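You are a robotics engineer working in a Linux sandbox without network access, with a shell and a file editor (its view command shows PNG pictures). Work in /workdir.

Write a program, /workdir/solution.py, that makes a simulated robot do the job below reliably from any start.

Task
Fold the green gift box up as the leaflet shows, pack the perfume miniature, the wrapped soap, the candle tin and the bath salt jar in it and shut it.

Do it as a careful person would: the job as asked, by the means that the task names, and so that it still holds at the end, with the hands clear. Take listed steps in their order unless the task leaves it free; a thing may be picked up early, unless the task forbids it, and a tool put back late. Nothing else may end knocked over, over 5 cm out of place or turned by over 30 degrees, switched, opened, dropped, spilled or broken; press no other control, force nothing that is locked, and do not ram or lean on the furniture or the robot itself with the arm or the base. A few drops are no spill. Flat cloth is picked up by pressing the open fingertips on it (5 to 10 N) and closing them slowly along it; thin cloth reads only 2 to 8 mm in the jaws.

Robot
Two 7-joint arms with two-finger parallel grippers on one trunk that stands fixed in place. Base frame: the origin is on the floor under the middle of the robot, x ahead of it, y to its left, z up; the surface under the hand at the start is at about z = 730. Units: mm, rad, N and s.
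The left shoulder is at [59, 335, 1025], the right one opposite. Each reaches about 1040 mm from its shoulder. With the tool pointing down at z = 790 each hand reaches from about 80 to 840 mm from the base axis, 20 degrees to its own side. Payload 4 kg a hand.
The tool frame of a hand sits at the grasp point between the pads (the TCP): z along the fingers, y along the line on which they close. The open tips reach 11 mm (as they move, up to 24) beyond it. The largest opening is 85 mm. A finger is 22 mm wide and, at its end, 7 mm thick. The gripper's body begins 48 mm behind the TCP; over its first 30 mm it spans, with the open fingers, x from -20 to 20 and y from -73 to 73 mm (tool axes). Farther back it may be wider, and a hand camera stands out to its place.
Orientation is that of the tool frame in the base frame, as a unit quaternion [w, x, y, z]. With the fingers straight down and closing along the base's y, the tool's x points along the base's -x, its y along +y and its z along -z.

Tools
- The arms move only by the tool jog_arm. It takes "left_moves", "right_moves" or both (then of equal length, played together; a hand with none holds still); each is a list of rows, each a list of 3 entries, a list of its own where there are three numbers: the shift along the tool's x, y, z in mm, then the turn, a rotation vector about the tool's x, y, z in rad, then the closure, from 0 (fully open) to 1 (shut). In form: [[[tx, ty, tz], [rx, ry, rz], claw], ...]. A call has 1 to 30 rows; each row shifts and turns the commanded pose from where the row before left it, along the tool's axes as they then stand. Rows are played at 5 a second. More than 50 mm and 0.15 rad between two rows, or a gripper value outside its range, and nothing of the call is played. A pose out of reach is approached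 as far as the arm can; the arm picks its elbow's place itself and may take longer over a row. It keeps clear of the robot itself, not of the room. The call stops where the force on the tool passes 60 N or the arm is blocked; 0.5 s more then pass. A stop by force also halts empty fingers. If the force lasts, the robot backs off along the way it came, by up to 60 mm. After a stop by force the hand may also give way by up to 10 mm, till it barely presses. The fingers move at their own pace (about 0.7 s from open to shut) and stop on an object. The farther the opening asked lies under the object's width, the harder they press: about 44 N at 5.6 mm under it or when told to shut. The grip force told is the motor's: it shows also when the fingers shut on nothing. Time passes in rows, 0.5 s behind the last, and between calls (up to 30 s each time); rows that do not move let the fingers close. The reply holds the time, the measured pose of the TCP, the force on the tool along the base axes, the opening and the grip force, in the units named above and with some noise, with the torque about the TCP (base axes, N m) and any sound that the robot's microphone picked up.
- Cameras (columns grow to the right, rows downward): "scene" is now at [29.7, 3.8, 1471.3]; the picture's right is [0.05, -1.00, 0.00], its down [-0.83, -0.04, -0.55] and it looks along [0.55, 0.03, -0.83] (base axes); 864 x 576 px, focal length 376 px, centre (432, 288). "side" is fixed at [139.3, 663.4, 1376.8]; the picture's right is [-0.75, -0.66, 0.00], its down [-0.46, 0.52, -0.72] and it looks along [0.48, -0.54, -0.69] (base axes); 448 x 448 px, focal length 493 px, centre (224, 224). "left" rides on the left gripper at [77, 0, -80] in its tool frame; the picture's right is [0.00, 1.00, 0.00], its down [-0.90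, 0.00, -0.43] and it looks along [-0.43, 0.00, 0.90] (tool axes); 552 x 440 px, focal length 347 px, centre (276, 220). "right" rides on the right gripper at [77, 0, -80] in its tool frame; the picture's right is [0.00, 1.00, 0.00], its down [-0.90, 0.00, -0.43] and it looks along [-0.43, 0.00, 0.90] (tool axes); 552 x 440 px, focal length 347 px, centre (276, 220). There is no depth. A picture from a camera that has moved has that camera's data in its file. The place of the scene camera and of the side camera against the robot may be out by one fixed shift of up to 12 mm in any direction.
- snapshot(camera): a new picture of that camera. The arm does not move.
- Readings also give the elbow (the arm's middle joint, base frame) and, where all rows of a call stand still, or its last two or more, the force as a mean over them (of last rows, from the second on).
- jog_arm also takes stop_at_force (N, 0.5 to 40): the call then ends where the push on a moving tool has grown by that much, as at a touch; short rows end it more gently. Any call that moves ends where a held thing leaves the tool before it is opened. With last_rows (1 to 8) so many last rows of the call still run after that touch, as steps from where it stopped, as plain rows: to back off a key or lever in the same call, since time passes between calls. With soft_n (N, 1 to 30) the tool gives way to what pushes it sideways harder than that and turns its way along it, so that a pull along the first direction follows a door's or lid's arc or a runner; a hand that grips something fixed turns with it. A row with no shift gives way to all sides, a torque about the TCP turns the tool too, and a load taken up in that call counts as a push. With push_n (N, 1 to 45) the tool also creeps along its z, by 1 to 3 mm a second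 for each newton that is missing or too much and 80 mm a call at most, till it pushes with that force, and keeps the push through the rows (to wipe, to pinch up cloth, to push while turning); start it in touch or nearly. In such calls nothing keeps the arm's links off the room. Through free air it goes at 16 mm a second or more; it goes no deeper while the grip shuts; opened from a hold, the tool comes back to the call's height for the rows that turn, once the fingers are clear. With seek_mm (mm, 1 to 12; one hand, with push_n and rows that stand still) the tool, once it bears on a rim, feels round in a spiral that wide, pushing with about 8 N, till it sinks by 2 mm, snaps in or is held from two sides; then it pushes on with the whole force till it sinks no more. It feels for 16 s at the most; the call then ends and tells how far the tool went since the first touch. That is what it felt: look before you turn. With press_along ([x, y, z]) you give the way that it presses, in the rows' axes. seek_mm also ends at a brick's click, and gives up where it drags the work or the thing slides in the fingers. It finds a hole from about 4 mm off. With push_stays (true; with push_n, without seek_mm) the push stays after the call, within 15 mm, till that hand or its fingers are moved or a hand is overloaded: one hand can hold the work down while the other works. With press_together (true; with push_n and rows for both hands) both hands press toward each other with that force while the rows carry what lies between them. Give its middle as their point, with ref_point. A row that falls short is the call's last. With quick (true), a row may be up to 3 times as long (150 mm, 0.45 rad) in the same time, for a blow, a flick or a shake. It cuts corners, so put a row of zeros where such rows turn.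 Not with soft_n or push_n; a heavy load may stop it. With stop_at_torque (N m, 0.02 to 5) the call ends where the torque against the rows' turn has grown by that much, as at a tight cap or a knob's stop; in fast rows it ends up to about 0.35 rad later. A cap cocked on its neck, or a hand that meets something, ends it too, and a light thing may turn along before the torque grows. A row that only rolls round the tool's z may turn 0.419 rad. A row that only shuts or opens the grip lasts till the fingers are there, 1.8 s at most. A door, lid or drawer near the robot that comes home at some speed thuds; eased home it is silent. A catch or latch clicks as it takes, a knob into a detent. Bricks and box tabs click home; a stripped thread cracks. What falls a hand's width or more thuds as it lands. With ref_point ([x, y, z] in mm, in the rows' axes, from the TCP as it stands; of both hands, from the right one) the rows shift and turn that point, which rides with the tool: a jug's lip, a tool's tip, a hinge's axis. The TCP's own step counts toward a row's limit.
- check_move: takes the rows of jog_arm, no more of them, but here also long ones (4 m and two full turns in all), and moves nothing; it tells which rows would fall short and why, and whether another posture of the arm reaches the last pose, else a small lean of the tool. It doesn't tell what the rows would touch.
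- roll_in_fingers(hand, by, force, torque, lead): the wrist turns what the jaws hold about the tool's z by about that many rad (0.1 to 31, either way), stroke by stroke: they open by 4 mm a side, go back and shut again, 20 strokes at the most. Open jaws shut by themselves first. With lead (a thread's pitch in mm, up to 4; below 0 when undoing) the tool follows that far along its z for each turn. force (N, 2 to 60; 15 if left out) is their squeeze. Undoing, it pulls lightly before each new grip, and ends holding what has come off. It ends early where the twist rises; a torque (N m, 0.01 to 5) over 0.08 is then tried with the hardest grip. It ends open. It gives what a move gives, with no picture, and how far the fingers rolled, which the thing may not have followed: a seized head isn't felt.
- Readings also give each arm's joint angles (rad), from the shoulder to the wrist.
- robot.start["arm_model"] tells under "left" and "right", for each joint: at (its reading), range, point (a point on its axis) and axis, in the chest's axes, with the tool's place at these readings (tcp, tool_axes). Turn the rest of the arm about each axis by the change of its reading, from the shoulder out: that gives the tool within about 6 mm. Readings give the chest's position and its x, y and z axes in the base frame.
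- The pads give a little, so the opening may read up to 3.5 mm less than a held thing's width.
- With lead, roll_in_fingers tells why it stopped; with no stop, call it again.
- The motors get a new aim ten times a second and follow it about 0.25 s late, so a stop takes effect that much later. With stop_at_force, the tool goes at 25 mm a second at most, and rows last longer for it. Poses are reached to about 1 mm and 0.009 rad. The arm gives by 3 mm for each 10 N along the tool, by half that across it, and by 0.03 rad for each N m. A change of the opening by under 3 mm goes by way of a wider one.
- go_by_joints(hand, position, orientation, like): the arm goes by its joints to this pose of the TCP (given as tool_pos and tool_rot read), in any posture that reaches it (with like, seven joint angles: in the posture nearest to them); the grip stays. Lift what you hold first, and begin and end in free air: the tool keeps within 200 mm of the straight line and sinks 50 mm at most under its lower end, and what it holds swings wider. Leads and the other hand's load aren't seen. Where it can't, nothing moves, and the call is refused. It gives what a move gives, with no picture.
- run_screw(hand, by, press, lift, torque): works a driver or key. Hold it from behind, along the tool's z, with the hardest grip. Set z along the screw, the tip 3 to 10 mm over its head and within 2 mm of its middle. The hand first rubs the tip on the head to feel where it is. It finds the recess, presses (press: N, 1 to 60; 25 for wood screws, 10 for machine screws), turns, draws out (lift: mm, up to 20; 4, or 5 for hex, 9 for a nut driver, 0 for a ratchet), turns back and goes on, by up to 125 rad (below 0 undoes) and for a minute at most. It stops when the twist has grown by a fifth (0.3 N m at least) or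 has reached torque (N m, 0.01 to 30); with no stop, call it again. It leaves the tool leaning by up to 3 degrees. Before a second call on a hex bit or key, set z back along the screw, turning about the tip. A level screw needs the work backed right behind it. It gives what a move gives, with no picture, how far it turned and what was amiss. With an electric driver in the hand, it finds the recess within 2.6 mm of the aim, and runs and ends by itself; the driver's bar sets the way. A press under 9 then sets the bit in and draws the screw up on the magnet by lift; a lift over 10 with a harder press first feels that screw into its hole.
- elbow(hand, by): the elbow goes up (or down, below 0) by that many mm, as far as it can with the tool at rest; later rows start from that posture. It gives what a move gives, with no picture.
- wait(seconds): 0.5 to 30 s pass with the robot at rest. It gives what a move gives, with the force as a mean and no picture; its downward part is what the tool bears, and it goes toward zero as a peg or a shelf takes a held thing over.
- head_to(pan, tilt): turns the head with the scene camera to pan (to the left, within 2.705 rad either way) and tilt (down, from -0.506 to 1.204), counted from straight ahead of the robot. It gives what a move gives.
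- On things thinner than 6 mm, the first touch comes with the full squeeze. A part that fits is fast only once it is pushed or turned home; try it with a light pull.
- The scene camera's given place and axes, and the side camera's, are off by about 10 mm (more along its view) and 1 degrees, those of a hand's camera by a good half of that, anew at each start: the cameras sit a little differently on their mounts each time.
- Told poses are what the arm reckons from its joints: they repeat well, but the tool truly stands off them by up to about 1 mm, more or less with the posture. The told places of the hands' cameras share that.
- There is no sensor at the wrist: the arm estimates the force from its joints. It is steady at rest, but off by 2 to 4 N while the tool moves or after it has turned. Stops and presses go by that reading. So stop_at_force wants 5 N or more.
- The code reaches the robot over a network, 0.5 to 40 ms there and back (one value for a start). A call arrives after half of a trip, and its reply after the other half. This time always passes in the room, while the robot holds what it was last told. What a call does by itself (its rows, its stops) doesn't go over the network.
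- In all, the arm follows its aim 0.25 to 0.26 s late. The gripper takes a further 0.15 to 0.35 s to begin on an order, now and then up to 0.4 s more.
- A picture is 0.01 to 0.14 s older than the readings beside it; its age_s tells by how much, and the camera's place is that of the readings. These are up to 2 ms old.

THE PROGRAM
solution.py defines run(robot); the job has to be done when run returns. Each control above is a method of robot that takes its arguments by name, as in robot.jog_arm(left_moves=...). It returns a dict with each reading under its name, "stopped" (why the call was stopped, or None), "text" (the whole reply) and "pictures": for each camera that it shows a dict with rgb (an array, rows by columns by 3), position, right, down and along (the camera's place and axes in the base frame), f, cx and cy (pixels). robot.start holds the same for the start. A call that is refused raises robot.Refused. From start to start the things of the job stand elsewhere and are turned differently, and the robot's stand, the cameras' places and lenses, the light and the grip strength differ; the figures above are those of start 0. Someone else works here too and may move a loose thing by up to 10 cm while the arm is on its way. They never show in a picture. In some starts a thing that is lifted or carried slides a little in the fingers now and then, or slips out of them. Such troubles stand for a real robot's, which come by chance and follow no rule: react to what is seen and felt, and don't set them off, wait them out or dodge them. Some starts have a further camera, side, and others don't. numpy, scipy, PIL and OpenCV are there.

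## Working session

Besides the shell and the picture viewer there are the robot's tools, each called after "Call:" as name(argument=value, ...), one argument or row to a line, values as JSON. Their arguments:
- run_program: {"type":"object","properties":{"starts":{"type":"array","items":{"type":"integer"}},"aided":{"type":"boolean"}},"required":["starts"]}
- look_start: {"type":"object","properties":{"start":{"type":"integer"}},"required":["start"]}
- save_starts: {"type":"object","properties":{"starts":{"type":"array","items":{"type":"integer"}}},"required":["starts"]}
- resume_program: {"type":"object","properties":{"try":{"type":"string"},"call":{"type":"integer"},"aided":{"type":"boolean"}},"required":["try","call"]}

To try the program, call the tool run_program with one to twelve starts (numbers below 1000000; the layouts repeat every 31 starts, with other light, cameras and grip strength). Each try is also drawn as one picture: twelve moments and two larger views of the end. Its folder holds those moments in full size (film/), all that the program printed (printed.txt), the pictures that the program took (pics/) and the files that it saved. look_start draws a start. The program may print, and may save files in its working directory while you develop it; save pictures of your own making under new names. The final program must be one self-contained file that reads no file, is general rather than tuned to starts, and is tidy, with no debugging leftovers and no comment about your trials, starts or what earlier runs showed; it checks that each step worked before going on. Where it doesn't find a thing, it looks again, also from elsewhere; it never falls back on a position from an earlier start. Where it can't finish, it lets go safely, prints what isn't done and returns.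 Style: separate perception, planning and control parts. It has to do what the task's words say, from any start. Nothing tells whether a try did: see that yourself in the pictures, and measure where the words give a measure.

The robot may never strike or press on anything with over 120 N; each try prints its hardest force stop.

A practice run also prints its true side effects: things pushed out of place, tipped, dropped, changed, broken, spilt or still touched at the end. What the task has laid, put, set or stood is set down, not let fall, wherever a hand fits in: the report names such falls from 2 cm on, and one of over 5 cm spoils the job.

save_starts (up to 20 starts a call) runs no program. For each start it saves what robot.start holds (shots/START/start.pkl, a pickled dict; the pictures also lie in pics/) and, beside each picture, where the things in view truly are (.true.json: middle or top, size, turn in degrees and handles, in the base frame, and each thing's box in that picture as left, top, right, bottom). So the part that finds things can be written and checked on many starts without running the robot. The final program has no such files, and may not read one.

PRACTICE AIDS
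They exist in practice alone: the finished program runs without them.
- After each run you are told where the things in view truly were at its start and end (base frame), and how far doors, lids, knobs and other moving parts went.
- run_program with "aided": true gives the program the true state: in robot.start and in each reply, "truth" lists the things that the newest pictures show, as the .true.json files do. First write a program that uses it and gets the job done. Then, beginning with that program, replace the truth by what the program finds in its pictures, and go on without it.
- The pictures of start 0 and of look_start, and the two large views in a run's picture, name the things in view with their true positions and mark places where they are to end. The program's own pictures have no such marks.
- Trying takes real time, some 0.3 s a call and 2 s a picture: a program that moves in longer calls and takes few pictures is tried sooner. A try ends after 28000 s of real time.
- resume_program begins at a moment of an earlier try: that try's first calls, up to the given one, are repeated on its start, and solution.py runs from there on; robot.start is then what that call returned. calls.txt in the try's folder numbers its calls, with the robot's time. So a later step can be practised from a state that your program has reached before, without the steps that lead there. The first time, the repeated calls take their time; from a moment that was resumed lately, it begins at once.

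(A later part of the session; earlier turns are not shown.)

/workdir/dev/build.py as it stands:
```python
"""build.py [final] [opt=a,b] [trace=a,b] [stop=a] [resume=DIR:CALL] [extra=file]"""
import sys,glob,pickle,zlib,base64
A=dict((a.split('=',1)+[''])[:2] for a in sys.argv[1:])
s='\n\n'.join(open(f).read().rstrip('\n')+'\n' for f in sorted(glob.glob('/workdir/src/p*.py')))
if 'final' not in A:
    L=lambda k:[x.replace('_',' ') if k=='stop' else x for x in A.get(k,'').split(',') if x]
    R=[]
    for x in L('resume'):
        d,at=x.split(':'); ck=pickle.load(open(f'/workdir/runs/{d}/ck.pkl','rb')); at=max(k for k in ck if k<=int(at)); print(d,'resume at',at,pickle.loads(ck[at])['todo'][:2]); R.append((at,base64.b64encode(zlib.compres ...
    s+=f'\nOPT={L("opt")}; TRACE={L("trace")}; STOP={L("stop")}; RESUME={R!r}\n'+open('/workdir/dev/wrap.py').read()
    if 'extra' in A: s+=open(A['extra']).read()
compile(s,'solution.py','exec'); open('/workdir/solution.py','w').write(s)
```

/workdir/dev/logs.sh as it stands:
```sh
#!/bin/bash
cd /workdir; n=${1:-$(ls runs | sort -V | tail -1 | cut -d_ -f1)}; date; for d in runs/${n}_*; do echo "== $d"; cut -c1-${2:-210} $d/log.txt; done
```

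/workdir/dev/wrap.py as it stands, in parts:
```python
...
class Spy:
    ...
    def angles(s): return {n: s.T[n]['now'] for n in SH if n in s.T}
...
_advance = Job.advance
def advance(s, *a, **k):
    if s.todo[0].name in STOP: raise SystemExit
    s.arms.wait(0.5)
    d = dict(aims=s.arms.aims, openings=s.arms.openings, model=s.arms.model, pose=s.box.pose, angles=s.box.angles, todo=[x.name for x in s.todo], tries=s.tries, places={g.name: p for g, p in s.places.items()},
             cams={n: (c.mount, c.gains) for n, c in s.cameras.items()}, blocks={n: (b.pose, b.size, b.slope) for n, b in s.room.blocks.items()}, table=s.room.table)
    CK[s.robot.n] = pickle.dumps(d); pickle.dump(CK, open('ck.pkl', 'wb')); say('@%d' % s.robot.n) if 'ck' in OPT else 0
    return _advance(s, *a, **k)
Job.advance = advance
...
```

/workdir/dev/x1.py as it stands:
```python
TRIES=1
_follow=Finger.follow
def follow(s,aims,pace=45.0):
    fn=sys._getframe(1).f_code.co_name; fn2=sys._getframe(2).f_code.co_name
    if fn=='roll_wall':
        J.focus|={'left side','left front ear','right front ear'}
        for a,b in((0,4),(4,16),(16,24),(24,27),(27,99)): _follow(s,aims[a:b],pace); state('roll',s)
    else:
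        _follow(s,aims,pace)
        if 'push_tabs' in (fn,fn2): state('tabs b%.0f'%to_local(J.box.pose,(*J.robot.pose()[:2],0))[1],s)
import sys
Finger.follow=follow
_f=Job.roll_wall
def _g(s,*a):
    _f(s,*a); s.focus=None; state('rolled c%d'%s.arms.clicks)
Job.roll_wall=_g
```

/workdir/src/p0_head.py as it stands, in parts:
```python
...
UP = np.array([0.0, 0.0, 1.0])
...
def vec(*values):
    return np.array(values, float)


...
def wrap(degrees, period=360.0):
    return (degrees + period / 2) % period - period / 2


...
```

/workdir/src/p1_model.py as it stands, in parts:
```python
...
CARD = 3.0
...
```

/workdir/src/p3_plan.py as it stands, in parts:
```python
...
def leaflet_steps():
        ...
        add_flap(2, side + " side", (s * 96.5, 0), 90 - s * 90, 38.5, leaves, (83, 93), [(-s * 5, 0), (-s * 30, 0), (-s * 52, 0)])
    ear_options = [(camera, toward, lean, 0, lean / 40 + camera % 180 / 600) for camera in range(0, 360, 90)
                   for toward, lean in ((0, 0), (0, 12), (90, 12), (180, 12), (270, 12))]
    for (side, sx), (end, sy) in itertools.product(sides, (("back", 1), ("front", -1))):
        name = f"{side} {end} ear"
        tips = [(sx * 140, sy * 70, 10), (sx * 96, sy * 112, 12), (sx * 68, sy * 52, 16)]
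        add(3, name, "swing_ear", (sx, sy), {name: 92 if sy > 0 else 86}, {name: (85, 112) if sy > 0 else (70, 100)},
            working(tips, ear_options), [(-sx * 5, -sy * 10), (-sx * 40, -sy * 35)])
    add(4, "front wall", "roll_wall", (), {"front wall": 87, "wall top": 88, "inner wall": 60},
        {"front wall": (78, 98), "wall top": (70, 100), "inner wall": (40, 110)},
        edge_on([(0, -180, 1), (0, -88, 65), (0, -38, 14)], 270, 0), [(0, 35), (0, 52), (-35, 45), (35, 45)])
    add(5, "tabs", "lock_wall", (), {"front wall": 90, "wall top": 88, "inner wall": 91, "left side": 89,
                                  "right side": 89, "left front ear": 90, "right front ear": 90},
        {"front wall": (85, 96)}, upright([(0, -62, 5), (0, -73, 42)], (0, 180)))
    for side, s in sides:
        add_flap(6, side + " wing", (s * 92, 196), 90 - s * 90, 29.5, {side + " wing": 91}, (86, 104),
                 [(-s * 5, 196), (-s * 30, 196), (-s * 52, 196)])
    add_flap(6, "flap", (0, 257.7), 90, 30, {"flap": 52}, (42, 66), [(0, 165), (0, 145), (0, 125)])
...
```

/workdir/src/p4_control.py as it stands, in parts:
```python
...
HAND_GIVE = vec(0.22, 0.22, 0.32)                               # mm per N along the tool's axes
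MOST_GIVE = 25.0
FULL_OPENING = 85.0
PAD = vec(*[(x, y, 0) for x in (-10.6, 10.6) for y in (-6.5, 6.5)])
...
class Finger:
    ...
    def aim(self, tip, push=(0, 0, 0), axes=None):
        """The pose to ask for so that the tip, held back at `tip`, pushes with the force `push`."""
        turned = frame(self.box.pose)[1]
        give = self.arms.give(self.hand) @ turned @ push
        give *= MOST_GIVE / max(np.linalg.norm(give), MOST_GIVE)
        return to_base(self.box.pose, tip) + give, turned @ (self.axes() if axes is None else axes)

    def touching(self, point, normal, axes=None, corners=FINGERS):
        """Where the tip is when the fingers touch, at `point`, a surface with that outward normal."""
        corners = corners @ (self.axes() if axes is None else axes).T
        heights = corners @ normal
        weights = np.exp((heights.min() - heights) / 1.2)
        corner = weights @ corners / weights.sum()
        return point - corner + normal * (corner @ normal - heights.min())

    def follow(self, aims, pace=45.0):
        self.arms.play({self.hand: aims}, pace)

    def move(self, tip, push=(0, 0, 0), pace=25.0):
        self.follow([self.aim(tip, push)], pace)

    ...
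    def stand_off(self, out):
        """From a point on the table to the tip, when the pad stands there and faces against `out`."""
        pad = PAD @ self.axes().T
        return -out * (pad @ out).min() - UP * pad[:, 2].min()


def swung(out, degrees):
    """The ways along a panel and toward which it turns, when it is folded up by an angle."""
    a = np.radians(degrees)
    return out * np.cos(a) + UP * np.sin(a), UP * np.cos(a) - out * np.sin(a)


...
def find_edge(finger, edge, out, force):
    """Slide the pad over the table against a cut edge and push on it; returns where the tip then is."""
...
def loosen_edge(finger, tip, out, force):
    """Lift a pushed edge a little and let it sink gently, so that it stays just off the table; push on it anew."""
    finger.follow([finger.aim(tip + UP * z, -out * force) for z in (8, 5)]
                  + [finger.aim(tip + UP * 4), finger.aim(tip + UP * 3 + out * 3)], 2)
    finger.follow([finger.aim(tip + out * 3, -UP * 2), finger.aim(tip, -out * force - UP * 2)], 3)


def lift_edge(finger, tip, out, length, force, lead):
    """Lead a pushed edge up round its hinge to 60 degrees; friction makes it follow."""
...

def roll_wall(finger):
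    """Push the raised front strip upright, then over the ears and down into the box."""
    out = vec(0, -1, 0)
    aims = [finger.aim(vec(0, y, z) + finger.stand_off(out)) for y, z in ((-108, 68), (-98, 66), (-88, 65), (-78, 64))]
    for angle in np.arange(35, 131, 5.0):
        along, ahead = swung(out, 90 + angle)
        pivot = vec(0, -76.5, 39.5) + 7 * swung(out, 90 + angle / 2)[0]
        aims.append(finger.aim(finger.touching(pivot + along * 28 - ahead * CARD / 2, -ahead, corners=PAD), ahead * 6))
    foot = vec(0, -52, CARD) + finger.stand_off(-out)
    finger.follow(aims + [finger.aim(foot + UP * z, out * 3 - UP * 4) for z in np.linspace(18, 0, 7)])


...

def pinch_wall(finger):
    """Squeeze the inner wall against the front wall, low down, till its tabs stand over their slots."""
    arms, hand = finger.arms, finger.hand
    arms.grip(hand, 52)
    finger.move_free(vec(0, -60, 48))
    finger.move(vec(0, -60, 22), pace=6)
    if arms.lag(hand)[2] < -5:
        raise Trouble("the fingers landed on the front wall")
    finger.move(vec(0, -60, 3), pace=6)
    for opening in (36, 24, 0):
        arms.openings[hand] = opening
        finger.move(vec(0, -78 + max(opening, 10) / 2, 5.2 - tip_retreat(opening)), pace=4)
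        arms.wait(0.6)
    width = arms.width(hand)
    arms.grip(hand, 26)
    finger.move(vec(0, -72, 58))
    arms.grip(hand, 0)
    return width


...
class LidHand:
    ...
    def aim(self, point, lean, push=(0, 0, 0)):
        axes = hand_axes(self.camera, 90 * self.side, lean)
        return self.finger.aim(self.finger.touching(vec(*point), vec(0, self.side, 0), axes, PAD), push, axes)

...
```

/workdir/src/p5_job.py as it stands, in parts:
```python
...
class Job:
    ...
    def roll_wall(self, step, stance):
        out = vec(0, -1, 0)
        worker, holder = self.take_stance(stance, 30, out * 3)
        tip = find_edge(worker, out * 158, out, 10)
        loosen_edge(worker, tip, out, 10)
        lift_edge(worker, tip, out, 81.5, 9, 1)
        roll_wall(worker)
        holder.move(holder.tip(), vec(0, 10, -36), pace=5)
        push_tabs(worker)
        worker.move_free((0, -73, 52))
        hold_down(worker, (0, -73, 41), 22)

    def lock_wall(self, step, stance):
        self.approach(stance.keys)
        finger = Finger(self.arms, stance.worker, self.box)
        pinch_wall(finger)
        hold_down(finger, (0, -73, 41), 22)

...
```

```bash
cd /workdir && python3 - <<'E'
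p=open('src/p4_control.py').read()
a=p.index("def roll_wall("); b=p.index("def pinch_wall(")
p=p[:a]+'''def roll_wall(finger, is_curled):
    """Push the raised front strip upright, then over the ears and down to the floor of the box."""
    out = vec(0, -1, 0)

    def leading(y, z, push=(0, 0, 0)):
        return finger.aim(vec(0, y, z) + finger.stand_off(out), push)

    def trailing(y, z, push):
        return finger.aim(vec(0, y, z) + finger.stand_off(-out), push)
    if is_curled:
        aims = [leading(-120, 24)] + [leading(y, z, -out * 5) for y, z in np.linspace((-112, 24), (-78, 34), 6)]
        aims += [leading(y, z, -out * 5 - UP * down) for y, z, down in ((-78, 39, 0), (-77, 43, 3), (-74, 46, 8))]
        aims += [trailing(y, z, -out * 3 - UP * 13) for y, z in np.linspace((-88, 46), (-62, 41), 7)]
        aims += [trailing(y, z, -UP * 8) for y, z in np.linspace((-60, 36), (-54, 22), 4)]
    else:
        aims = [leading(y, z) for y, z in ((-108, 68), (-98, 66), (-88, 65), (-78, 64))]
        for angle in np.arange(35, 131, 5.0):
            along, ahead = swung(out, 90 + angle)
            point = vec(0, -76.5, 39.5) + 7 * swung(out, 90 + angle / 2)[0] + along * 28 - ahead * CARD / 2
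            aims.append(finger.aim(finger.touching(point, -ahead, corners=PAD), ahead * 6))
    finger.follow(aims + [trailing(-52, z, out * 3 - UP * 4) for z in np.linspace(20, CARD, 7)], 15)


def push_tabs(finger):
    """Push the inner wall's foot over the floor to its slots, with a drag upward that eases the tabs along."""
    out, low = vec(0, -1, 0), finger.tip()[2] + 0.5
    for force in (10, 16, 20, 23, 25, 25, 25):
        finger.move((0, finger.tip()[1] - 1, low), (out + UP * 0.25) * force, pace=3)
    finger.move(finger.tip(), out * 16 - UP * 6, pace=4)
    finger.move(finger.tip() - out * 6, pace=6)


'''+p[b:]
p=p.replace("MOST_GIVE = 25.0","MOST_GIVE = 29.0")
open('src/p4_control.py','w').write(p)
j=open('src/p5_job.py').read()
a=j.index("        tip = find_edge(worker, out * 158"); b=j.index("    def lock_wall")
j=j[:a]+'''        raised, is_curled = self.box.angles.get("front wall", 0) > 15, self.box.angles.get("wall top", 0) > 25
        if not raised:
            tip = find_edge(worker, out * 158, out, 10)
            loosen_edge(worker, tip, out, 10)
            lift_edge(worker, tip, out, 81.5, 9, 1)
        roll_wall(worker, is_curled)
        holder.move(holder.tip(), vec(0, 11, -38), pace=5)
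        push_tabs(worker)

'''+j[b:]
open('src/p5_job.py','w').write(j)
E
sed -i 's/{"front wall": 87, "wall top": 88, "inner wall": 60}/{"front wall": 89, "wall top": 76, "inner wall": 102}/; s/{"front wall": (78, 98), "wall top": (70, 100), "inner wall": (40, 110)}/{"front wall": (80, 98), "wall top": (60, 100), "inner wall": (50, 115)}/' src/p3_plan.py
sed -i 's/for a,b in((0,4),(4,16),(16,24),(24,27),(27,99))/for a,b in((0,7),(7,10),(10,14),(14,17),(17,21),(21,99))/' dev/x1.py
python3 dev/build.py opt=trueangles,ck trace=pinch_wall,hold_down resume=049_start1:182,049_start21:185 stop=goods extra=dev/x1.py
```

```text
049_start1 resume at 182 ['front wall', 'tabs']
049_start21 resume at 185 ['front wall', 'tabs']
```

Call:
resume_program(
  try="049_start1",
  call=182,
  aided=true,
)

```text
start 1: the program ran to its end; ended at 281 s after 16 calls; force stops 0; side effects: coffret is still touched; coffret front is still touched; coffret roll is still touched; picture: runs/055_start1/film.png
truly, at the start (base frame, mm): green gift box middle [487.0, 192.0, 731.0], turned 47.0 degrees; perfume miniature middle [560.0, -215.0, 749.0], turned 176.0 degrees; green gift box inside top [486.0, 193.0, 733.0], turned 47.0 degrees; wrapped soap middle [477.0, -208.0, 749.0], turned 180.0 degrees; candle tin middle [568.0, -115.0, 750.0], turned 176.0 degrees; bath salt jar middle [484.0, -109.0, 751.0], turned 176.0 degrees; goods board middle [522.0, -164.0, 734.0], turned 176.0 degrees; green gift box back wall middle [418.0, 257.0, 731.0], turned to -0.0 degrees (shut 90.0, open 0.0); green gift box right side middle [567.0, 276.0, 731.0], turned to 0.0 degrees (shut 90.0, open 0.0); green gift box right back ear middle [497.0, 341.0, 731.0], turned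 to 0.0 degrees (shut 90.0, open 0.0); green gift box front wall middle [557.0, 126.0, 731.0], turned to -0.0 degrees (shut 90.0, open 0.0); green gift box lid middle [352.0, 319.0, 731.0], turned to 0.0 degrees (shut 90.0, open 0.0); green gift box right front ear middle [637.0, 210.0, 731.0], turned to 0.0 degrees (shut 90.0, open 0.0); green gift box left side middle [408.0, 108.0, 731.0], turned to 0.0 degrees (shut 90.0, open 0.0); green gift box right lid wing middle [423.0, 398.0, 731.0], turned to 0.0 degrees (shut 90.0, open 0.0); green gift box left back ear middle [339.0, 173.0, 731.0], turned to 0.0 degrees (shut 90.0, open 0.0)
truly, at the end (base frame, mm): green gift box middle [463.0, 213.0, 731.0], turned 46.0 degrees; perfume miniature middle [560.0, -215.0, 749.0], turned 176.0 degrees; green gift box inside top [462.0, 214.0, 733.0], turned 46.0 degrees; wrapped soap middle [477.0, -208.0, 749.0], turned 180.0 degrees; candle tin middle [568.0, -115.0, 750.0], turned 176.0 degrees; bath salt jar middle [484.0, -109.0, 751.0], turned 176.0 degrees; green gift box wall top middle [534.0, 145.0, 766.0], turned to 49.0 degrees (shut 90.0, open 0.0); green gift box inner wall middle [524.0, 155.0, 782.0], turned to 33.7 degrees (shut 90.0, open 0.0); green gift box front wall middle [527.0, 152.0, 747.0], turned to 54.2 degrees (shut 90.0, open 0.0); green gift box back wall middle [395.0, 280.0, 732.0], turned to 0.0 degrees (shut 90.0, open 0.0); green gift box left front ear middle [466.0, 108.0, 751.0], turned to 85.0 degrees (shut 90.0, open 0.0); green gift box right back ear middle [464.0, 318.0, 751.0], turned to 91.5 degrees (shut 90.0, open 0.0); green gift box right side middle [531.0, 283.0, 751.0], turned to 87.3 degrees (shut 90.0, open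 0.0); green gift box right front ear middle [569.0, 214.0, 751.0], turned to 85.0 degrees (shut 90.0, open 0.0); green gift box left back ear middle [360.0, 208.0, 751.0], turned to 94.8 degrees (shut 90.0, open 0.0); green gift box left side middle [396.0, 143.0, 751.0], turned to 87.3 degrees (shut 90.0, open 0.0)
truly, parts that move: green gift box back wall turns from 90 (shut) to 0 (open) degrees: -0 at the start, -0 to 0.3 on the way, 0 at the end; green gift box right side turns from 90 (shut) to 0 (open) degrees: 0 at the start, 0 to 90.6 on the way, 87.3 at the end; green gift box right back ear turns from 90 (shut) to 0 (open) degrees: 0 at the start, 0 to 91.6 on the way, 91.5 at the end; green gift box front wall turns from 90 (shut) to 0 (open) degrees: -0 at the start, -0 to 92.2 on the way, 54.2 at the end; green gift box lid turns from 90 (shut) to 0 (open) degrees: 0 at the start, 0 to 0 on the way, 0 at the end; green gift box right front ear turns from 90 (shut) to 0 (open) degrees: 0 at the start, 0 to 127.7 on the way, 85 at the end; green gift box left side turns from 90 (shut) to 0 (open) degrees: 0 at the start, 0 to 90.3 on the way, 87.3 at the end; green gift box right lid wing turns from 90 (shut) to 0 (open) degrees: 0 at the start, 0 to 0 on the way, 0 at the end
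```

```bash
cd /workdir && dev/logs.sh
```

```text
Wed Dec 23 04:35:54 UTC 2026
== runs/055_start1
@183
#183 t266 FRONT WALL cost 0.7 box [486, 191, 46]: r [0, -180] cam-90 lean14@-180; l [0, 35] cam90 lean27@45
  hold_down  t272 FW50 WT49 IW34 |l 0.4,34.7,6.2 F-1,-1,-25 |r -0.2,-180.0,19.1 F1,-0,-0
  roll       t275 Ls88 Lfe90 Rfe90 FW91 WT49 IW34 |r 0.1,-89.8,33.8 F-1,6,2
  roll       t276 Ls88 Lfe90 Rfe90 FW91 WT49 IW34 |r -2.5,-88.6,38.0 F-2,9,3
  roll       t278 Ls88 Lfe114 Rfe114 FW92 WT49 IW34 |r -3.2,-84.7,38.3 F0,22,-6
  roll       t279 Ls87 Lfe128 Rfe128 FW92 WT49 IW34 |r -3.1,-80.7,38.3 F1,30,-9
    #198 stops so far: 1 / stopped in row 4 (right hand): the arm was blocked; the commanded pose is now the measured one
  !! #198 t281 stopped in row 4 (right hand): the arm was blocked; the commanded pose is now the measured one
  trouble    t281 Ls87 Lfe85 Rfe85 FW54 WT49 IW34 |l 1.2,43.0,6.8 F-1,-16,-30 |r 1.3,-81.1,31.1 F0,0,0
END #198 t281 real 34 cpu 4 Ls87 Rs87 Lfe85 Rfe85 Lbe95 Rbe92 FW54 WT49 IW34 todo ['front wall', 'tabs', 'left wing']
```

```bash
cd /workdir && python3 - <<'E'
p=open('src/p4_control.py').read()
a=p.index("        aims = [leading(-120, 24)]"); b=p.index("        aims += [trailing(y, z, -UP * 8)")
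p=p[:a]+'''        aims = [leading(-125, 47), leading(-102, 47)]
        for wall, distance in np.linspace((52, 10), (90, 24), 9):
            along, ahead = swung(out, wall + 90)
            point = out * 76.5 + UP * CARD + swung(out, wall)[0] * 38 + swung(out, wall + 50)[0] * 7 + along * distance
            aims.append(leading(*point[1:], ahead * 6 + along * 2.5))
        aims += [trailing(y, z, -out * 4 - UP * 12) for y, z in np.linspace((-68, 45), (-62, 41), 3)]
'''+p[b:]
open('src/p4_control.py','w').write(p)
E
sed -i 's/for a,b in((0,7),(7,10),(10,14),(14,17),(17,21),(21,99))/for a,b in((0,5),(5,8),(8,11),(11,14),(14,18),(18,99))/' dev/x1.py
python3 dev/build.py opt=trueangles,ck trace=pinch_wall,hold_down resume=049_start1:182,049_start21:185 stop=goods extra=dev/x1.py
```

```text
049_start1 resume at 182 ['front wall', 'tabs']
049_start21 resume at 185 ['front wall', 'tabs']
```

Call:
resume_program(
  try="049_start1",
  call=182,
  aided=true,
)

```text
start 1: the program ran to its end; ended at 442 s after 143 calls; force stops 0; side effects: none; picture: runs/056_start1/film.png
truly, at the start (base frame, mm): green gift box middle [487.0, 192.0, 731.0], turned 47.0 degrees; perfume miniature middle [560.0, -215.0, 749.0], turned 176.0 degrees; green gift box inside top [486.0, 193.0, 733.0], turned 47.0 degrees; wrapped soap middle [477.0, -208.0, 749.0], turned 180.0 degrees; candle tin middle [568.0, -115.0, 750.0], turned 176.0 degrees; bath salt jar middle [484.0, -109.0, 751.0], turned 176.0 degrees; goods board middle [522.0, -164.0, 734.0], turned 176.0 degrees; green gift box back wall middle [418.0, 257.0, 731.0], turned to -0.0 degrees (shut 90.0, open 0.0); green gift box right side middle [567.0, 276.0, 731.0], turned to 0.0 degrees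 (shut 90.0, open 0.0); green gift box right back ear middle [497.0, 341.0, 731.0], turned to 0.0 degrees (shut 90.0, open 0.0); green gift box front wall middle [557.0, 126.0, 731.0], turned to -0.0 degrees (shut 90.0, open 0.0); green gift box lid middle [352.0, 319.0, 731.0], turned to 0.0 degrees (shut 90.0, open 0.0); green gift box right front ear middle [637.0, 210.0, 731.0], turned to 0.0 degrees (shut 90.0, open 0.0); green gift box left side middle [408.0, 108.0, 731.0], turned to 0.0 degrees (shut 90.0, open 0.0); green gift box right lid wing middle [423.0, 398.0, 731.0], turned to 0.0 degrees (shut 90.0, open 0.0); green gift box left back ear middle [339.0, 173.0, 731.0], turned to 0.0 degrees (shut 90.0, open 0.0)
truly, at the end (base frame, mm): green gift box middle [527.0, 68.0, 732.0], turned -3.0 degrees; perfume miniature middle [560.0, -215.0, 749.0], turned 176.0 degrees; green gift box inside top [527.0, 70.0, 733.0], turned -3.0 degrees; wrapped soap middle [477.0, -208.0, 749.0], turned 180.0 degrees; candle tin middle [568.0, -115.0, 750.0], turned 176.0 degrees; bath salt jar middle [484.0, -109.0, 751.0], turned 176.0 degrees; green gift box lid flap middle [539.0, 335.0, 743.0], turned to 50.4 degrees (shut 90.0, open 0.0); green gift box back wall middle [532.0, 164.0, 732.0], turned to -0.1 degrees (shut 90.0, open 0.0); green gift box lid middle [536.0, 254.0, 731.0], turned to 0.1 degrees (shut 90.0, open 0.0); green gift box right back ear middle [605.0, 138.0, 751.0], turned to 91.4 degrees (shut 90.0, open 0.0); green gift box left back ear middle [456.0, 143.0, 750.0], turned to 94.9 degrees (shut 90.0, open 0.0); green gift box right lid wing middle [626.0, 253.0, 746.0], turned to 94.9 degrees (shut 90.0, open 0.0); green gift box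 left lid wing middle [445.0, 261.0, 746.0], turned to 94.1 degrees (shut 90.0, open 0.0); green gift box right side middle [624.0, 64.0, 751.0], turned to 89.2 degrees (shut 90.0, open 0.0); green gift box left side middle [431.0, 73.0, 751.0], turned to 89.8 degrees (shut 90.0, open 0.0); green gift box wall top middle [524.0, -5.0, 770.0], turned to 84.2 degrees (shut 90.0, open 0.0)
truly, parts that move: green gift box back wall turns from 90 (shut) to 0 (open) degrees: -0 at the start, -0.2 to 0.3 on the way, -0.1 at the end; green gift box right side turns from 90 (shut) to 0 (open) degrees: 0 at the start, 0 to 89.4 on the way, 89.2 at the end; green gift box right back ear turns from 90 (shut) to 0 (open) degrees: 0 at the start, 0 to 91.6 on the way, 91.4 at the end; green gift box front wall turns from 90 (shut) to 0 (open) degrees: -0 at the start, -0 to 89.8 on the way, 89.2 at the end; green gift box lid turns from 90 (shut) to 0 (open) degrees: 0 at the start, 0 to 0.2 on the way, 0.1 at the end; green gift box right front ear turns from 90 (shut) to 0 (open) degrees: 0 at the start, 0 to 89.5 on the way, 89.5 at the end; green gift box left side turns from 90 (shut) to 0 (open) degrees: 0 at the start, 0 to 89.8 on the way, 89.8 at the end; green gift box right lid wing turns from 90 (shut) to 0 (open) degrees: 0 at the start, 0 to 168.2 on the way, 94.9 at the end
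```

```bash
cd /workdir && dev/logs.sh
```

```text
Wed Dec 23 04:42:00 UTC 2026
== runs/056_start1
@183
#183 t266 FRONT WALL cost 0.7 box [486, 191, 46]: r [0, -180] cam-90 lean14@-180; l [0, 35] cam90 lean27@45
  hold_down  t273 FW50 WT49 IW34 |l -0.2,34.9,6.2 F-0,-2,-25 |r -0.5,-180.0,18.5 F1,-0,-1
  roll       t276 Ls89 Lfe87 Rfe87 FW68 WT60 IW36 |r -1.4,-84.7,48.1 F1,-0,-2
  roll       t277 Ls88 Lfe88 Rfe88 FW72 WT61 IW38 |r -1.7,-69.3,48.5 F1,-0,-2
  roll       t278 Ls88 Lfe88 Rfe88 FW77 WT66 IW40 |r -2.3,-54.6,43.2 F2,0,-3
  roll       t279 Ls89 Lfe89 Rfe89 FW80 WT77 IW44 |r -3.6,-46.0,35.2 F2,-0,-5
  roll       t280 Ls89 Lfe89 Rfe89 FW86 WT82 IW60 |r -2.1,-41.0,19.0 F1,-2,-3
  roll       t282 Ls89 Lfe89 Rfe89 FW88 WT90 IW61 |r -2.1,-41.4,3.4 F2,-3,-4
  tabs b-0   t285 Ls89 Lfe89 Rfe89 FW88 WT89 IW66 |r -2.1,-43.8,3.4 F3,-9,2
  tabs b-0   t286 Ls89 Lfe89 Rfe89 FW88 WT86 IW76 |r -1.8,-47.8,4.5 F4,-13,2
  tabs b-0   t287 Ls89 Lfe89 Rfe89 FW89 WT72 IW99 |r -1.4,-53.8,6.1 F4,-15,0
  tabs b-0   t289 Ls89 Lfe90 Rfe90 FW90 WT71 IW109 |r -0.8,-58.6,7.1 F4,-20,0
  tabs b-0   t290 Ls89 Lfe90 Rfe90 FW90 WT72 IW108 |r -0.7,-59.0,7.1 F4,-26,1
  tabs b-1   t290 Ls89 Lfe90 Rfe90 FW90 WT72 IW108 |r -0.7,-59.5,6.9 F3,-25,1
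  tabs b-2   t291 Ls89 Lfe90 Rfe90 FW90 WT72 IW108 |r -0.6,-59.7,6.9 F3,-26,1
  tabs b-2   t293 Ls89 Lfe90 Rfe90 FW90 WT73 IW107 |r -0.2,-60.0,6.7 F-1,-16,-6
  tabs b-2   t294 Ls89 Lfe90 Rfe90 FW90 WT75 IW104 |r -1.0,-54.3,8.3 F2,0,-3
  rolled c0  t294 Ls89 Rs89 Lfe90 Rfe90 Lbe95 Rbe92 FW90 WT75 IW104 |l -0.2,34.0,6.3 F-0,13,-38 |r -1.0,-54.3,8.3 F2,0,-3
  look2 srl  err [0.3 0.4 0. ] FW89/90 WT76/75 IW102/104 0.2s
@215
#215 t298 TABS cost 0.0 box [487, 191, 47]: l [0, -62] cam0 lean0@-90
  pinch_wall t321 Ls89 Rs89 Lfe90 Rfe90 FW89 WT76 IW103 |l -0.3,-71.9,57.5 F0,0,1
    #233 heard: click, click
  hold_down  t324 Ls89 Rs89 Lfe90 Rfe90 FW89 WT84 IW95 |l -0.5,-73.1,40.8 F1,0,-22
  look4 sl  err [ 0.8 -0.3 -0.1] Ls89/89 Rs89/89 Lfe90/90 Rfe90/90 FW90/89 WT88/84 IW91/95 0.2s
@238
#238 t328 LEFT WING cost 0.7 box [486, 190, 46]: r [-143, 196] cam-0 lean0@-90; l [52, 196] cam0 lean27@0
  hold_down  t336 Lw0 |l 51.7,196.1,6.9 F-5,0,-32 |r -143.4,196.7,18.2 F0,0,-1
  look7 srl  err [1.3 0.8 0. ] Lw91/94 0.2s
@264
#264 t359 RIGHT WING cost 0.8 box [488, 191, 47]: l [143, 196] cam-0 lean14@-90; r [-30, 196] cam135 lean14@-180
  hold_down  t369 Rw0 |l 143.3,195.7,19.0 F1,0,-1 |r -29.8,196.0,3.7 F3,-1,-31
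  look10 slr  err [ 0.4  0.5 -0.1] Rw91/95 0.2s
@289
#289 t391 SLIDE right [486, 190, 46] -> [526, 70, -3]
  look11 sr  err [2.1 1.9 0.3]  0.2s
  look12 sr  err [ 3.3 -0.5  0.1]  0.1s
#301 t413 FLAP cost 0.3 box [529, 71, -2]: l [0, 309] cam90 lean0@-90; r [0, 145] cam-45 lean27@-90
  look13 slr  err [ 2.3 -1.4  0.2]  0.2s
  hold_down  t423 Fl0 |l -0.2,308.9,18.6 F1,0,-1 |r -0.3,145.0,5.7 F-1,3,-26
  look14 slr  err [ 2.4 -1.8  0.2]  0.2s
  look15 slr  err [ 2.3 -0.1  0.7] Fl52/50 0.2s
END #325 t442 real 297 cpu 17 Ls90 Rs89 Lfe90 Rfe90 Lbe95 Rbe91 FW89 WT84 IW95 Lw94 Rw95 Fl50 todo ['goods', 'lid']
```

```bash
cd /workdir && python3 - <<'E'
w=open('dev/wrap.py').read()
w=w.replace("    if s.todo[0].name in STOP: raise SystemExit\n","")
w=w.replace("    return _advance(s, *a, **k)","    if s.todo[0].name in STOP: raise SystemExit\n    return _advance(s, *a, **k)")
open('dev/wrap.py','w').write(w)
E
cat > dev/x1.py <<'E'
TRIES=2
E
python3 dev/build.py opt=trueangles,ck trace=roll_wall,push_tabs,pinch_wall,crease_lid,crease_back_wall,pin_lid,tuck_lid extra=dev/x1.py
```

```text
(no output)
```

Call:
run_program(
  starts=[7,12,22],
  aided=true,
)

```text
start 7: the program ran to its end; ended at 313 s after 230 calls; force stops 0; side effects: none; picture: runs/057_start7/film.png
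truly, at the start (base frame, mm): green gift box middle [610.0, 54.0, 731.0], turned -125.0 degrees; perfume miniature middle [400.0, -227.0, 749.0], turned 0.0 degrees; green gift box inside top [611.0, 53.0, 733.0], turned -125.0 degrees; wrapped soap middle [484.0, -227.0, 749.0], turned 4.0 degrees; candle tin middle [399.0, -327.0, 750.0], turned 0.0 degrees; bath salt jar middle [483.0, -327.0, 751.0], turned 0.0 degrees; green gift box right front ear middle [465.0, 14.0, 731.0], turned to 0.0 degrees (shut 90.0, open 0.0); green gift box wall top middle [513.0, 121.0, 731.0], turned to -0.0 degrees (shut 90.0, open 0.0); green gift box front wall middle [531.0, 109.0, 731.0], turned to -0.0 degrees (shut 90.0, open 0.0); green gift box inner wall middle [494.0, 134.0, 731.0], turned to -0.0 degrees (shut 90.0, open 0.0); green gift box right side middle [544.0, -41.0, 731.0], turned to 0.0 degrees (shut 90.0, open 0.0); green gift box right back ear middle [622.0, -95.0, 731.0], turned to 0.0 degrees (shut 90.0, open 0.0); green gift box left front ear middle [596.0, 204.0, 731.0], turned to 0.0 degrees (shut 90.0, open 0.0); goods board middle [442.0, -275.0, 734.0], turned 0.0 degrees; green gift box back wall middle [689.0, 0.0, 731.0], turned to -0.0 degrees (shut 90.0, open 0.0); green gift box left side middle [675.0, 150.0, 731.0], turned to 0.0 degrees (shut 90.0, open 0.0)
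truly, at the end (base frame, mm): green gift box middle [591.0, 64.0, 732.0], turned -124.0 degrees; perfume miniature middle [400.0, -227.0, 749.0], turned 0.0 degrees; green gift box inside top [592.0, 63.0, 733.0], turned -124.0 degrees; wrapped soap middle [484.0, -227.0, 749.0], turned 4.0 degrees; candle tin middle [399.0, -327.0, 750.0], turned 0.0 degrees; bath salt jar middle [483.0, -327.0, 751.0], turned 0.0 degrees; green gift box inner wall middle [481.0, 138.0, 757.0], turned to 21.3 degrees (shut 90.0, open 0.0); green gift box wall top middle [494.0, 129.0, 742.0], turned to 13.4 degrees (shut 90.0, open 0.0); green gift box right back ear middle [609.0, -39.0, 751.0], turned to 91.8 degrees (shut 90.0, open 0.0); green gift box front wall middle [512.0, 117.0, 736.0], turned to 13.3 degrees (shut 90.0, open 0.0); green gift box back wall middle [670.0, 11.0, 732.0], turned to 0.0 degrees (shut 90.0, open 0.0); green gift box left back ear middle [691.0, 86.0, 750.0], turned to 96.4 degrees (shut 90.0, open 0.0); green gift box right front ear middle [486.0, 46.0, 751.0], turned to 82.9 degrees (shut 90.0, open 0.0); green gift box left front ear middle [569.0, 166.0, 750.0], turned to 85.5 degrees (shut 90.0, open 0.0); green gift box right side middle [537.0, -16.0, 751.0], turned to 89.1 degrees (shut 90.0, open 0.0); green gift box left side middle [644.0, 144.0, 751.0], turned to 90.6 degrees (shut 90.0, open 0.0)
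truly, parts that move: green gift box right front ear turns from 90 (shut) to 0 (open) degrees: 0 at the start, -73.9 to 151.9 on the way, 82.9 at the end; green gift box wall top turns from 90 (shut) to 0 (open) degrees: -0 at the start, -3.2 to 98.3 on the way, 13.4 at the end; green gift box front wall turns from 90 (shut) to 0 (open) degrees: -0 at the start, -0.2 to 90.8 on the way, 13.3 at the end; green gift box inner wall turns from 90 (shut) to 0 (open) degrees: -0 at the start, -0 to 107.1 on the way, 21.3 at the end; green gift box right side turns from 90 (shut) to 0 (open) degrees: 0 at the start, 0 to 159.1 on the way, 89.1 at the end; green gift box right back ear turns from 90 (shut) to 0 (open) degrees: 0 at the start, -73.9 to 158.1 on the way, 91.8 at the end; green gift box left front ear turns from 90 (shut) to 0 (open) degrees: 0 at the start, -78.1 to 156.5 on the way, 85.5 at the end; green gift box back wall turns from 90 (shut) to 0 (open) degrees: -0 at the start, -0 to 1.2 on the way, 0 at the end

start 12: the program ran to its end; ended at 322 s after 233 calls; force stops 0; side effects: none; picture: runs/057_start12/film.png
truly, at the start (base frame, mm): green gift box middle [619.0, 81.0, 731.0], turned -37.0 degrees; perfume miniature middle [343.0, -163.0, 749.0], turned -14.0 degrees; green gift box inside top [620.0, 83.0, 733.0], turned -37.0 degrees; wrapped soap middle [424.0, -184.0, 749.0], turned -10.0 degrees; candle tin middle [318.0, -260.0, 750.0], turned -14.0 degrees; bath salt jar middle [399.0, -281.0, 751.0], turned -14.0 degrees; green gift box left side middle [526.0, 151.0, 731.0], turned to 0.0 degrees (shut 90.0, open 0.0); goods board middle [372.0, -220.0, 734.0], turned -14.0 degrees; green gift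 box left front ear middle [469.0, 73.0, 731.0], turned to 0.0 degrees (shut 90.0, open 0.0); green gift box left back ear middle [584.0, 226.0, 731.0], turned to 0.0 degrees (shut 90.0, open 0.0); green gift box front wall middle [561.0, 5.0, 731.0], turned to -0.0 degrees (shut 90.0, open 0.0); green gift box back wall middle [676.0, 158.0, 731.0], turned to -0.0 degrees (shut 90.0, open 0.0); green gift box wall top middle [548.0, -13.0, 731.0], turned to -0.0 degrees (shut 90.0, open 0.0); green gift box inner wall middle [535.0, -31.0, 731.0], turned to 0.0 degrees (shut 90.0, open 0.0); green gift box left lid wing middle [647.0, 296.0, 731.0], turned to 0.0 degrees (shut 90.0, open 0.0); green gift box lid middle [731.0, 230.0, 731.0], turned to 0.0 degrees (shut 90.0, open 0.0)
truly, at the end (base frame, mm): green gift box middle [607.0, 71.0, 732.0], turned -36.0 degrees; perfume miniature middle [343.0, -163.0, 749.0], turned -14.0 degrees; green gift box inside top [608.0, 73.0, 733.0], turned -36.0 degrees; wrapped soap middle [424.0, -184.0, 749.0], turned -10.0 degrees; candle tin middle [318.0, -260.0, 750.0], turned -14.0 degrees; bath salt jar middle [399.0, -281.0, 751.0], turned -14.0 degrees; green gift box inner wall middle [529.0, -36.0, 757.0], turned to 20.0 degrees (shut 90.0, open 0.0); green gift box wall top middle [538.0, -23.0, 742.0], turned to 12.9 degrees (shut 90.0, open 0.0); green gift box left back ear middle [589.0, 173.0, 750.0], turned to 94.3 degrees (shut 90.0, open 0.0); green gift box back wall middle [664.0, 148.0, 732.0], turned to -0.0 degrees (shut 90.0, open 0.0); green gift box front wall middle [551.0, -6.0, 736.0], turned to 13.3 degrees (shut 90.0, open 0.0); green gift box right back ear middle [710.0, 85.0, 750.0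], turned to 92.6 degrees (shut 90.0, open 0.0); green gift box right front ear middle [622.0, -33.0, 750.0], turned to 85.0 degrees (shut 90.0, open 0.0); green gift box left side middle [530.0, 128.0, 751.0], turned to 89.6 degrees (shut 90.0, open 0.0); green gift box left front ear middle [504.0, 54.0, 751.0], turned to 84.8 degrees (shut 90.0, open 0.0); green gift box right side middle [685.0, 14.0, 751.0], turned to 89.9 degrees (shut 90.0, open 0.0)
truly, parts that move: green gift box left side turns from 90 (shut) to 0 (open) degrees: 0 at the start, 0 to 159.6 on the way, 89.6 at the end; green gift box left front ear turns from 90 (shut) to 0 (open) degrees: 0 at the start, -75.5 to 155.2 on the way, 84.8 at the end; green gift box left back ear turns from 90 (shut) to 0 (open) degrees: 0 at the start, -75.5 to 163.7 on the way, 94.3 at the end; green gift box front wall turns from 90 (shut) to 0 (open) degrees: -0 at the start, -0.1 to 90.8 on the way, 13.3 at the end; green gift box back wall turns from 90 (shut) to 0 (open) degrees: -0 at the start, -0 to 0.5 on the way, -0 at the end; green gift box wall top turns from 90 (shut) to 0 (open) degrees: -0 at the start, -3.1 to 98.3 on the way, 12.9 at the end; green gift box inner wall turns from 90 (shut) to 0 (open) degrees: 0 at the start, 0 to 107 on the way, 20 at the end; green gift box left lid wing turns from 90 (shut) to 0 (open) degrees: 0 at the start, 0 to 0 on the way, 0 at the end

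start 22: the program ran to its end; ended at 625 s after 431 calls; force stops 0; side effects: none; picture: runs/057_start22/film.png
truly, at the start (base frame, mm): green gift box middle [383.0, 244.0, 731.0], turned -58.0 degrees; perfume miniature middle [448.0, -196.0, 749.0], turned 75.0 degrees; green gift box inside top [384.0, 245.0, 733.0], turned -58.0 degrees; wrapped soap middle [470.0, -114.0, 749.0], turned 79.0 degrees; candle tin middle [544.0, -222.0, 750.0], turned 75.0 degrees; bath salt jar middle [566.0, -141.0, 751.0], turned 75.0 degrees; goods board middle [505.0, -168.0, 734.0], turned 75.0 degrees; green gift box lid middle [541.0, 342.0, 731.0], turned to 0.0 degrees (shut 90.0, open 0.0); green gift box right lid wing middle [599.0, 254.0, 731.0], turned to 0.0 degrees (shut 90.0, open 0.0); green gift box back wall middle [464.0, 295.0, 731.0], turned to -0.0 degrees (shut 90.0, open 0.0); green gift box right back ear middle [525.0, 196.0, 731.0], turned to 0.0 degrees (shut 90.0, open 0.0); green gift box lid flap middle [614.0, 388.0, 731.0], turned to 0.0 degrees (shut 90.0, open 0.0); green gift box left lid wing middle [487.0, 434.0, 731.0], turned to 0.0 degrees (shut 90.0, open 0.0); green gift box left back ear middle [403.0, 392.0, 731.0], turned to 0.0 degrees (shut 90.0, open 0.0); green gift box right side middle [444.0, 146.0, 731.0], turned to 0.0 degrees (shut 90.0, open 0.0); gift box leaflet middle [848.0, 229.0, 863.0], turned -90.0 degrees
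truly, at the end (base frame, mm): green gift box middle [543.0, 116.0, 731.0], turned 2.0 degrees; perfume miniature middle [491.0, 140.0, 744.0], turned 92.0 degrees; green gift box inside top [543.0, 118.0, 733.0], turned 2.0 degrees; wrapped soap middle [585.0, 144.0, 744.0], turned 92.0 degrees; candle tin middle [499.0, 86.0, 745.0], turned 155.0 degrees; bath salt jar middle [591.0, 88.0, 746.0], turned 167.0 degrees; green gift box left back ear middle [465.0, 186.0, 750.0], turned to 89.5 degrees (shut 90.0, open 0.0); green gift box back wall middle [540.0, 194.0, 751.0], turned to 86.9 degrees (shut 90.0, open 0.0); goods board middle [505.0, -168.0, 734.0], turned 75.0 degrees; green gift box left lid wing middle [452.0, 117.0, 752.0], turned to 96.9 degrees (shut 90.0, open 0.0); green gift box left side middle [447.0, 112.0, 751.0], turned to 90.7 degrees (shut 90.0, open 0.0); green gift box lid middle [543.0, 123.0, 766.0], turned to 95.7 degrees (shut 90.0, open 0.0); green gift box right back ear middle [614.0, 193.0, 750.0], turned to 89.5 degrees (shut 90.0, open 0.0)
truly, parts that move: green gift box lid turns from 90 (shut) to 0 (open) degrees: 0 at the start, -0.2 to 95.7 on the way, 95.7 at the end; green gift box right lid wing turns from 90 (shut) to 0 (open) degrees: 0 at the start, 0 to 172 on the way, 97.5 at the end; green gift box back wall turns from 90 (shut) to 0 (open) degrees: -0 at the start, -0.2 to 90.9 on the way, 86.9 at the end; green gift box right back ear turns from 90 (shut) to 0 (open) degrees: 0 at the start, -78.2 to 165.3 on the way, 89.5 at the end; green gift box lid flap turns from 90 (shut) to 0 (open) degrees: 0 at the start, 0 to 97 on the way, 83.5 at the end; green gift box left lid wing turns from 90 (shut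) to 0 (open) degrees: 0 at the start, 0 to 171.7 on the way, 96.9 at the end; green gift box left back ear turns from 90 (shut) to 0 (open) degrees: 0 at the start, -74.9 to 160.6 on the way, 89.5 at the end; green gift box right side turns from 90 (shut) to 0 (open) degrees: 0 at the start, 0 to 160.4 on the way, 91 at the end
```

```bash
cd /workdir && dev/logs.sh "" 190 | awk '/FRONT WALL|==/{p=1} /==/{print;p=0;next} p||/!!|END|SLIDE/' | grep -v "look.*\]  0.[0-9]s" | tr '\n' '~' | sed 's/@\([0-9]*\)~/@\1 /g' | tr '~' '\n'
```

```text
== runs/057_start12
#163 t238 FRONT WALL cost 1.0 box [615, 81, -36]: r [0, -180] cam-60 lean0@-90; l [0, 52] cam135 lean27@-225
  roll_wall  t273 FW91 WT98 IW52 |l -0.0,52.5,6.9 F-1,-3,-29 |r -2.5,-38.7,3.0 F2,-4,-3
  push_tabs  t284 FW90 WT70 IW107 |l -0.0,51.4,7.0 F-0,11,-36 |r -4.1,-49.9,4.8 F2,-1,-0
  look20 srl  err [6.7 7.5 0.5] FW89/52 WT76/56 IW102/61 0.2s
  !! #199 t287 the front wall stands at 52 degrees, the wall top stands at 56 degrees
  trouble    t287 FW52 WT56 IW61 |l -0.6,56.1,105.1 F1,-1,-0 |r -5.6,-45.7,105.0 F2,-0,-0
  look21 slr  err [ 0.3 -1.   0.3] FW52/52 WT56/56 IW61/61 0.2s
@207 #207 t292 FRONT WALL cost 0.9 box [607, 70, -36]: r [0, -180] cam-60 lean0@-90; l [0, 52] cam135 lean27@-225
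  roll_wall  t305 FW50 WT55 IW61 |l -0.5,51.5,6.8 F0,-3,-29 |r -0.7,-42.8,2.9 F1,2,-5
  push_tabs  t320 FW0 WT-2 IW3 |l -0.6,52.3,7.0 F0,10,-36 |r 4.5,-146.1,3.3 F-1,2,-1
  look24 srl  err [-0.6  0.1 -0.8] FW89/13 WT76/13 IW102/20 0.2s
  !! #233 t322 the front wall stands at 13 degrees, the wall top stands at 13 degrees, the inner wall stands at 20 degrees
  trouble    t322 FW13 WT13 IW20 |l -1.6,51.5,104.9 F2,0,-1 |r 5.0,-147.3,104.7 F-1,1,0
END #233 t322 real 482 cpu 19 Ls90 Rs90 Lfe85 Rfe85 Lbe94 Rbe93 FW13 WT13 IW20 todo ['front wall', 'tabs', 'left wing']
== runs/057_start22
#160 t223 SLIDE left [382, 241, -58] -> [542, 121, 1]
#172 t254 FRONT WALL cost 0.5 box [543, 122, 0]: r [0, -180] cam-90 lean0@-90; l [0, 52] cam45 lean27@90   roll_wall  t284 FW90 WT98 IW51 |l 0.4,52.6,6.1 F-2,-3,-26 |r -1.5,-38.5,3.2 F1,-6,-3
    #201 heard: click, click
  push_tabs  t294 FW89 WT81 IW98 |l 0.6,51.6,6.1 F-1,12,-38 |r 1.8,-51.0,8.1 F0,-1,-1
  look22 srl  err [-0.5 -0.2 -0.1] FW89/89 WT76/81 IW102/98 0.2s
@207 #207 t299 TABS cost 0.0 box [544, 122, 1]: l [0, -62] cam0 lean0@-90
  pinch_wall t319 Ls91 Rs91 Lfe90 Rfe90 FW89 WT82 IW97 |l -0.0,-72.0,58.2 F0,-0,-0
  look24 sl  err [ 1.3 -1.5 -0.3] Ls89/91 Rs89/91 Lfe90/90 Rfe90/90 FW90/89 WT88/89 IW91/90 0.1s
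@230 #230 t325 RIGHT WING cost 0.5 box [545, 119, 1]: l [143, 196] cam0 lean0@-90; r [-30, 196] cam180 lean27@-135
  look27 slr  err [-3.8 -1.1 -0.6] Rw91/98 0.2s
@255 #255 t358 FLAP cost 0.5 box [536, 119, 1]: l [0, 309] cam90 lean0@-90; r [0, 145] cam-45 lean27@-90
  look30 slr  err [-1.6 -1.2 -0.9] Fl52/50 0.2s
@281 #281 t391 LEFT WING cost 1.2 box [539, 115, 2]: r [-143, 196] cam180 lean14@-90; l [5, 196] cam-0 lean27@45   look33 srl  err [-0.1 -1.8 -0.4] Lw91/97 0.2s
@307 #307 t427 GOODS cost 0.4 box [542, 116, 1]: l [-42, -27] cam0 lean0@-90
 #307 t427 perfume miniature
   seen perfume miniature [-3.2  0.5] 0 tilt 0
   not seen wrapped soap
   seen perfume miniature [-3.2  0.5] 0 tilt 0
   seen perfume miniature [-3.2 -1.5] 0 tilt 0
 #326 t456 wrapped soap
   not seen wrapped soap
   not seen wrapped soap
   not seen wrapped soap
   seen wrapped soap [-5.9  0.1] 89 tilt 0
   seen wrapped soap [-2.9 -1.9] -1 tilt 0
 #349 t490 candle tin
 #366 t512 bath salt jar
@387 #387 t538 LID cost 0.5 box [544, 113, 2]: l [0, 300] cam90 lean0@-90; r [2, -22] cam-90 lean10@-90
  crease_lid t575 BW23 Lid46 Lw97 Rw98 Fl50 |l 0.2,168.4,8.2 F-1,2,1 |r 2.5,-22.6,4.4 F-0,0,-31
  crease_back_wall t592 BW49 Lid46 Lw97 Rw98 Fl50 |l 0.3,128.3,20.5 F-1,3,2 |r 0.5,-86.9,7.2 F-1,-1,0
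  pin_lid    t598 BW91 Lid75 Lw97 Rw98 Fl50 |l 0.5,68.5,42.7 F-1,0,-23 |r 0.4,-87.4,7.4 F-0,0,-0
  tuck_lid   t618 BW90 Lid93 Lw97 Rw98 Fl87 |l -0.0,67.0,40.6 F-1,1,-25 |r -1.0,-49.9,35.1 F1,-1,-7
  look41 slr  err [ 0.1 -0.2  0.1] BW88/87 Lid93/96 Fl86/84 0.2s
END #431 t625 real 970 cpu 45 Ls91 Rs91 Lfe90 Rfe90 Lbe90 Rbe90 FW89 WT89 IW90 BW87 Lid96 Lw97 Rw98 Fl84 todo []
== runs/057_start7
#162 t236 FRONT WALL cost 1.2 box [606, 53, -124]: l [0, -180] cam-120 lean0@-90; r [0, 52] cam45 lean27@45   roll_wall  t265 FW91 WT98 IW51 |l 0.7,-38.8,3.4 F-1,-4,-3 |r 0.7,51.7,5.7 F-0,-3,-28
  push_tabs  t275 FW90 WT70 IW107 |l 1.6,-53.5,5.3 F-1,0,-1 |r 0.7,48.7,6.2 F-1,12,-32
  look20 slr  err [ 8.6 -6.3 -0. ] FW89/52 WT76/56 IW102/60 0.2s
  !! #196 t277 the front wall stands at 52 degrees, the wall top stands at 56 degrees
  trouble    t277 FW52 WT56 IW60 |l 1.8,-46.1,104.6 F-1,0,0 |r 0.9,56.2,105.5 F-1,0,-1
  look21 slr  err [-1.1 -0.2 -0.2] FW52/52 WT56/56 IW60/60 0.2s
@204 #204 t282 FRONT WALL cost 1.3 box [590, 62, -124]: l [0, -180] cam-120 lean0@-90; r [0, 52] cam45 lean27@45   roll_wall  t295 FW51 WT55 IW60 |l 1.9,-42.7,1.9 F-2,1,-3 |r -0.3,51.6,6.0 F2,-3,-27
  push_tabs  t310 FW0 WT-2 IW4 |l 0.3,-131.7,2.8 F-0,0,-1 |r -0.7,52.2,6.1 F1,8,-31
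  look24 slr  err [-0.  -1.2  0.3] FW89/13 WT76/13 IW102/21 0.2s
  !! #230 t313 the front wall stands at 13 degrees, the wall top stands at 13 degrees, the inner wall stands at 21 degrees
  trouble    t313 FW13 WT13 IW21 |l 0.9,-129.9,105.1 F0,-1,0 |r -0.9,51.7,106.0 F1,1,-1
END #230 t313 real 494 cpu 18 Ls91 Rs89 Lfe86 Rfe83 Lbe96 Rbe92 FW13 WT13 IW21 todo ['front wall', 'tabs', 'left wing']
```

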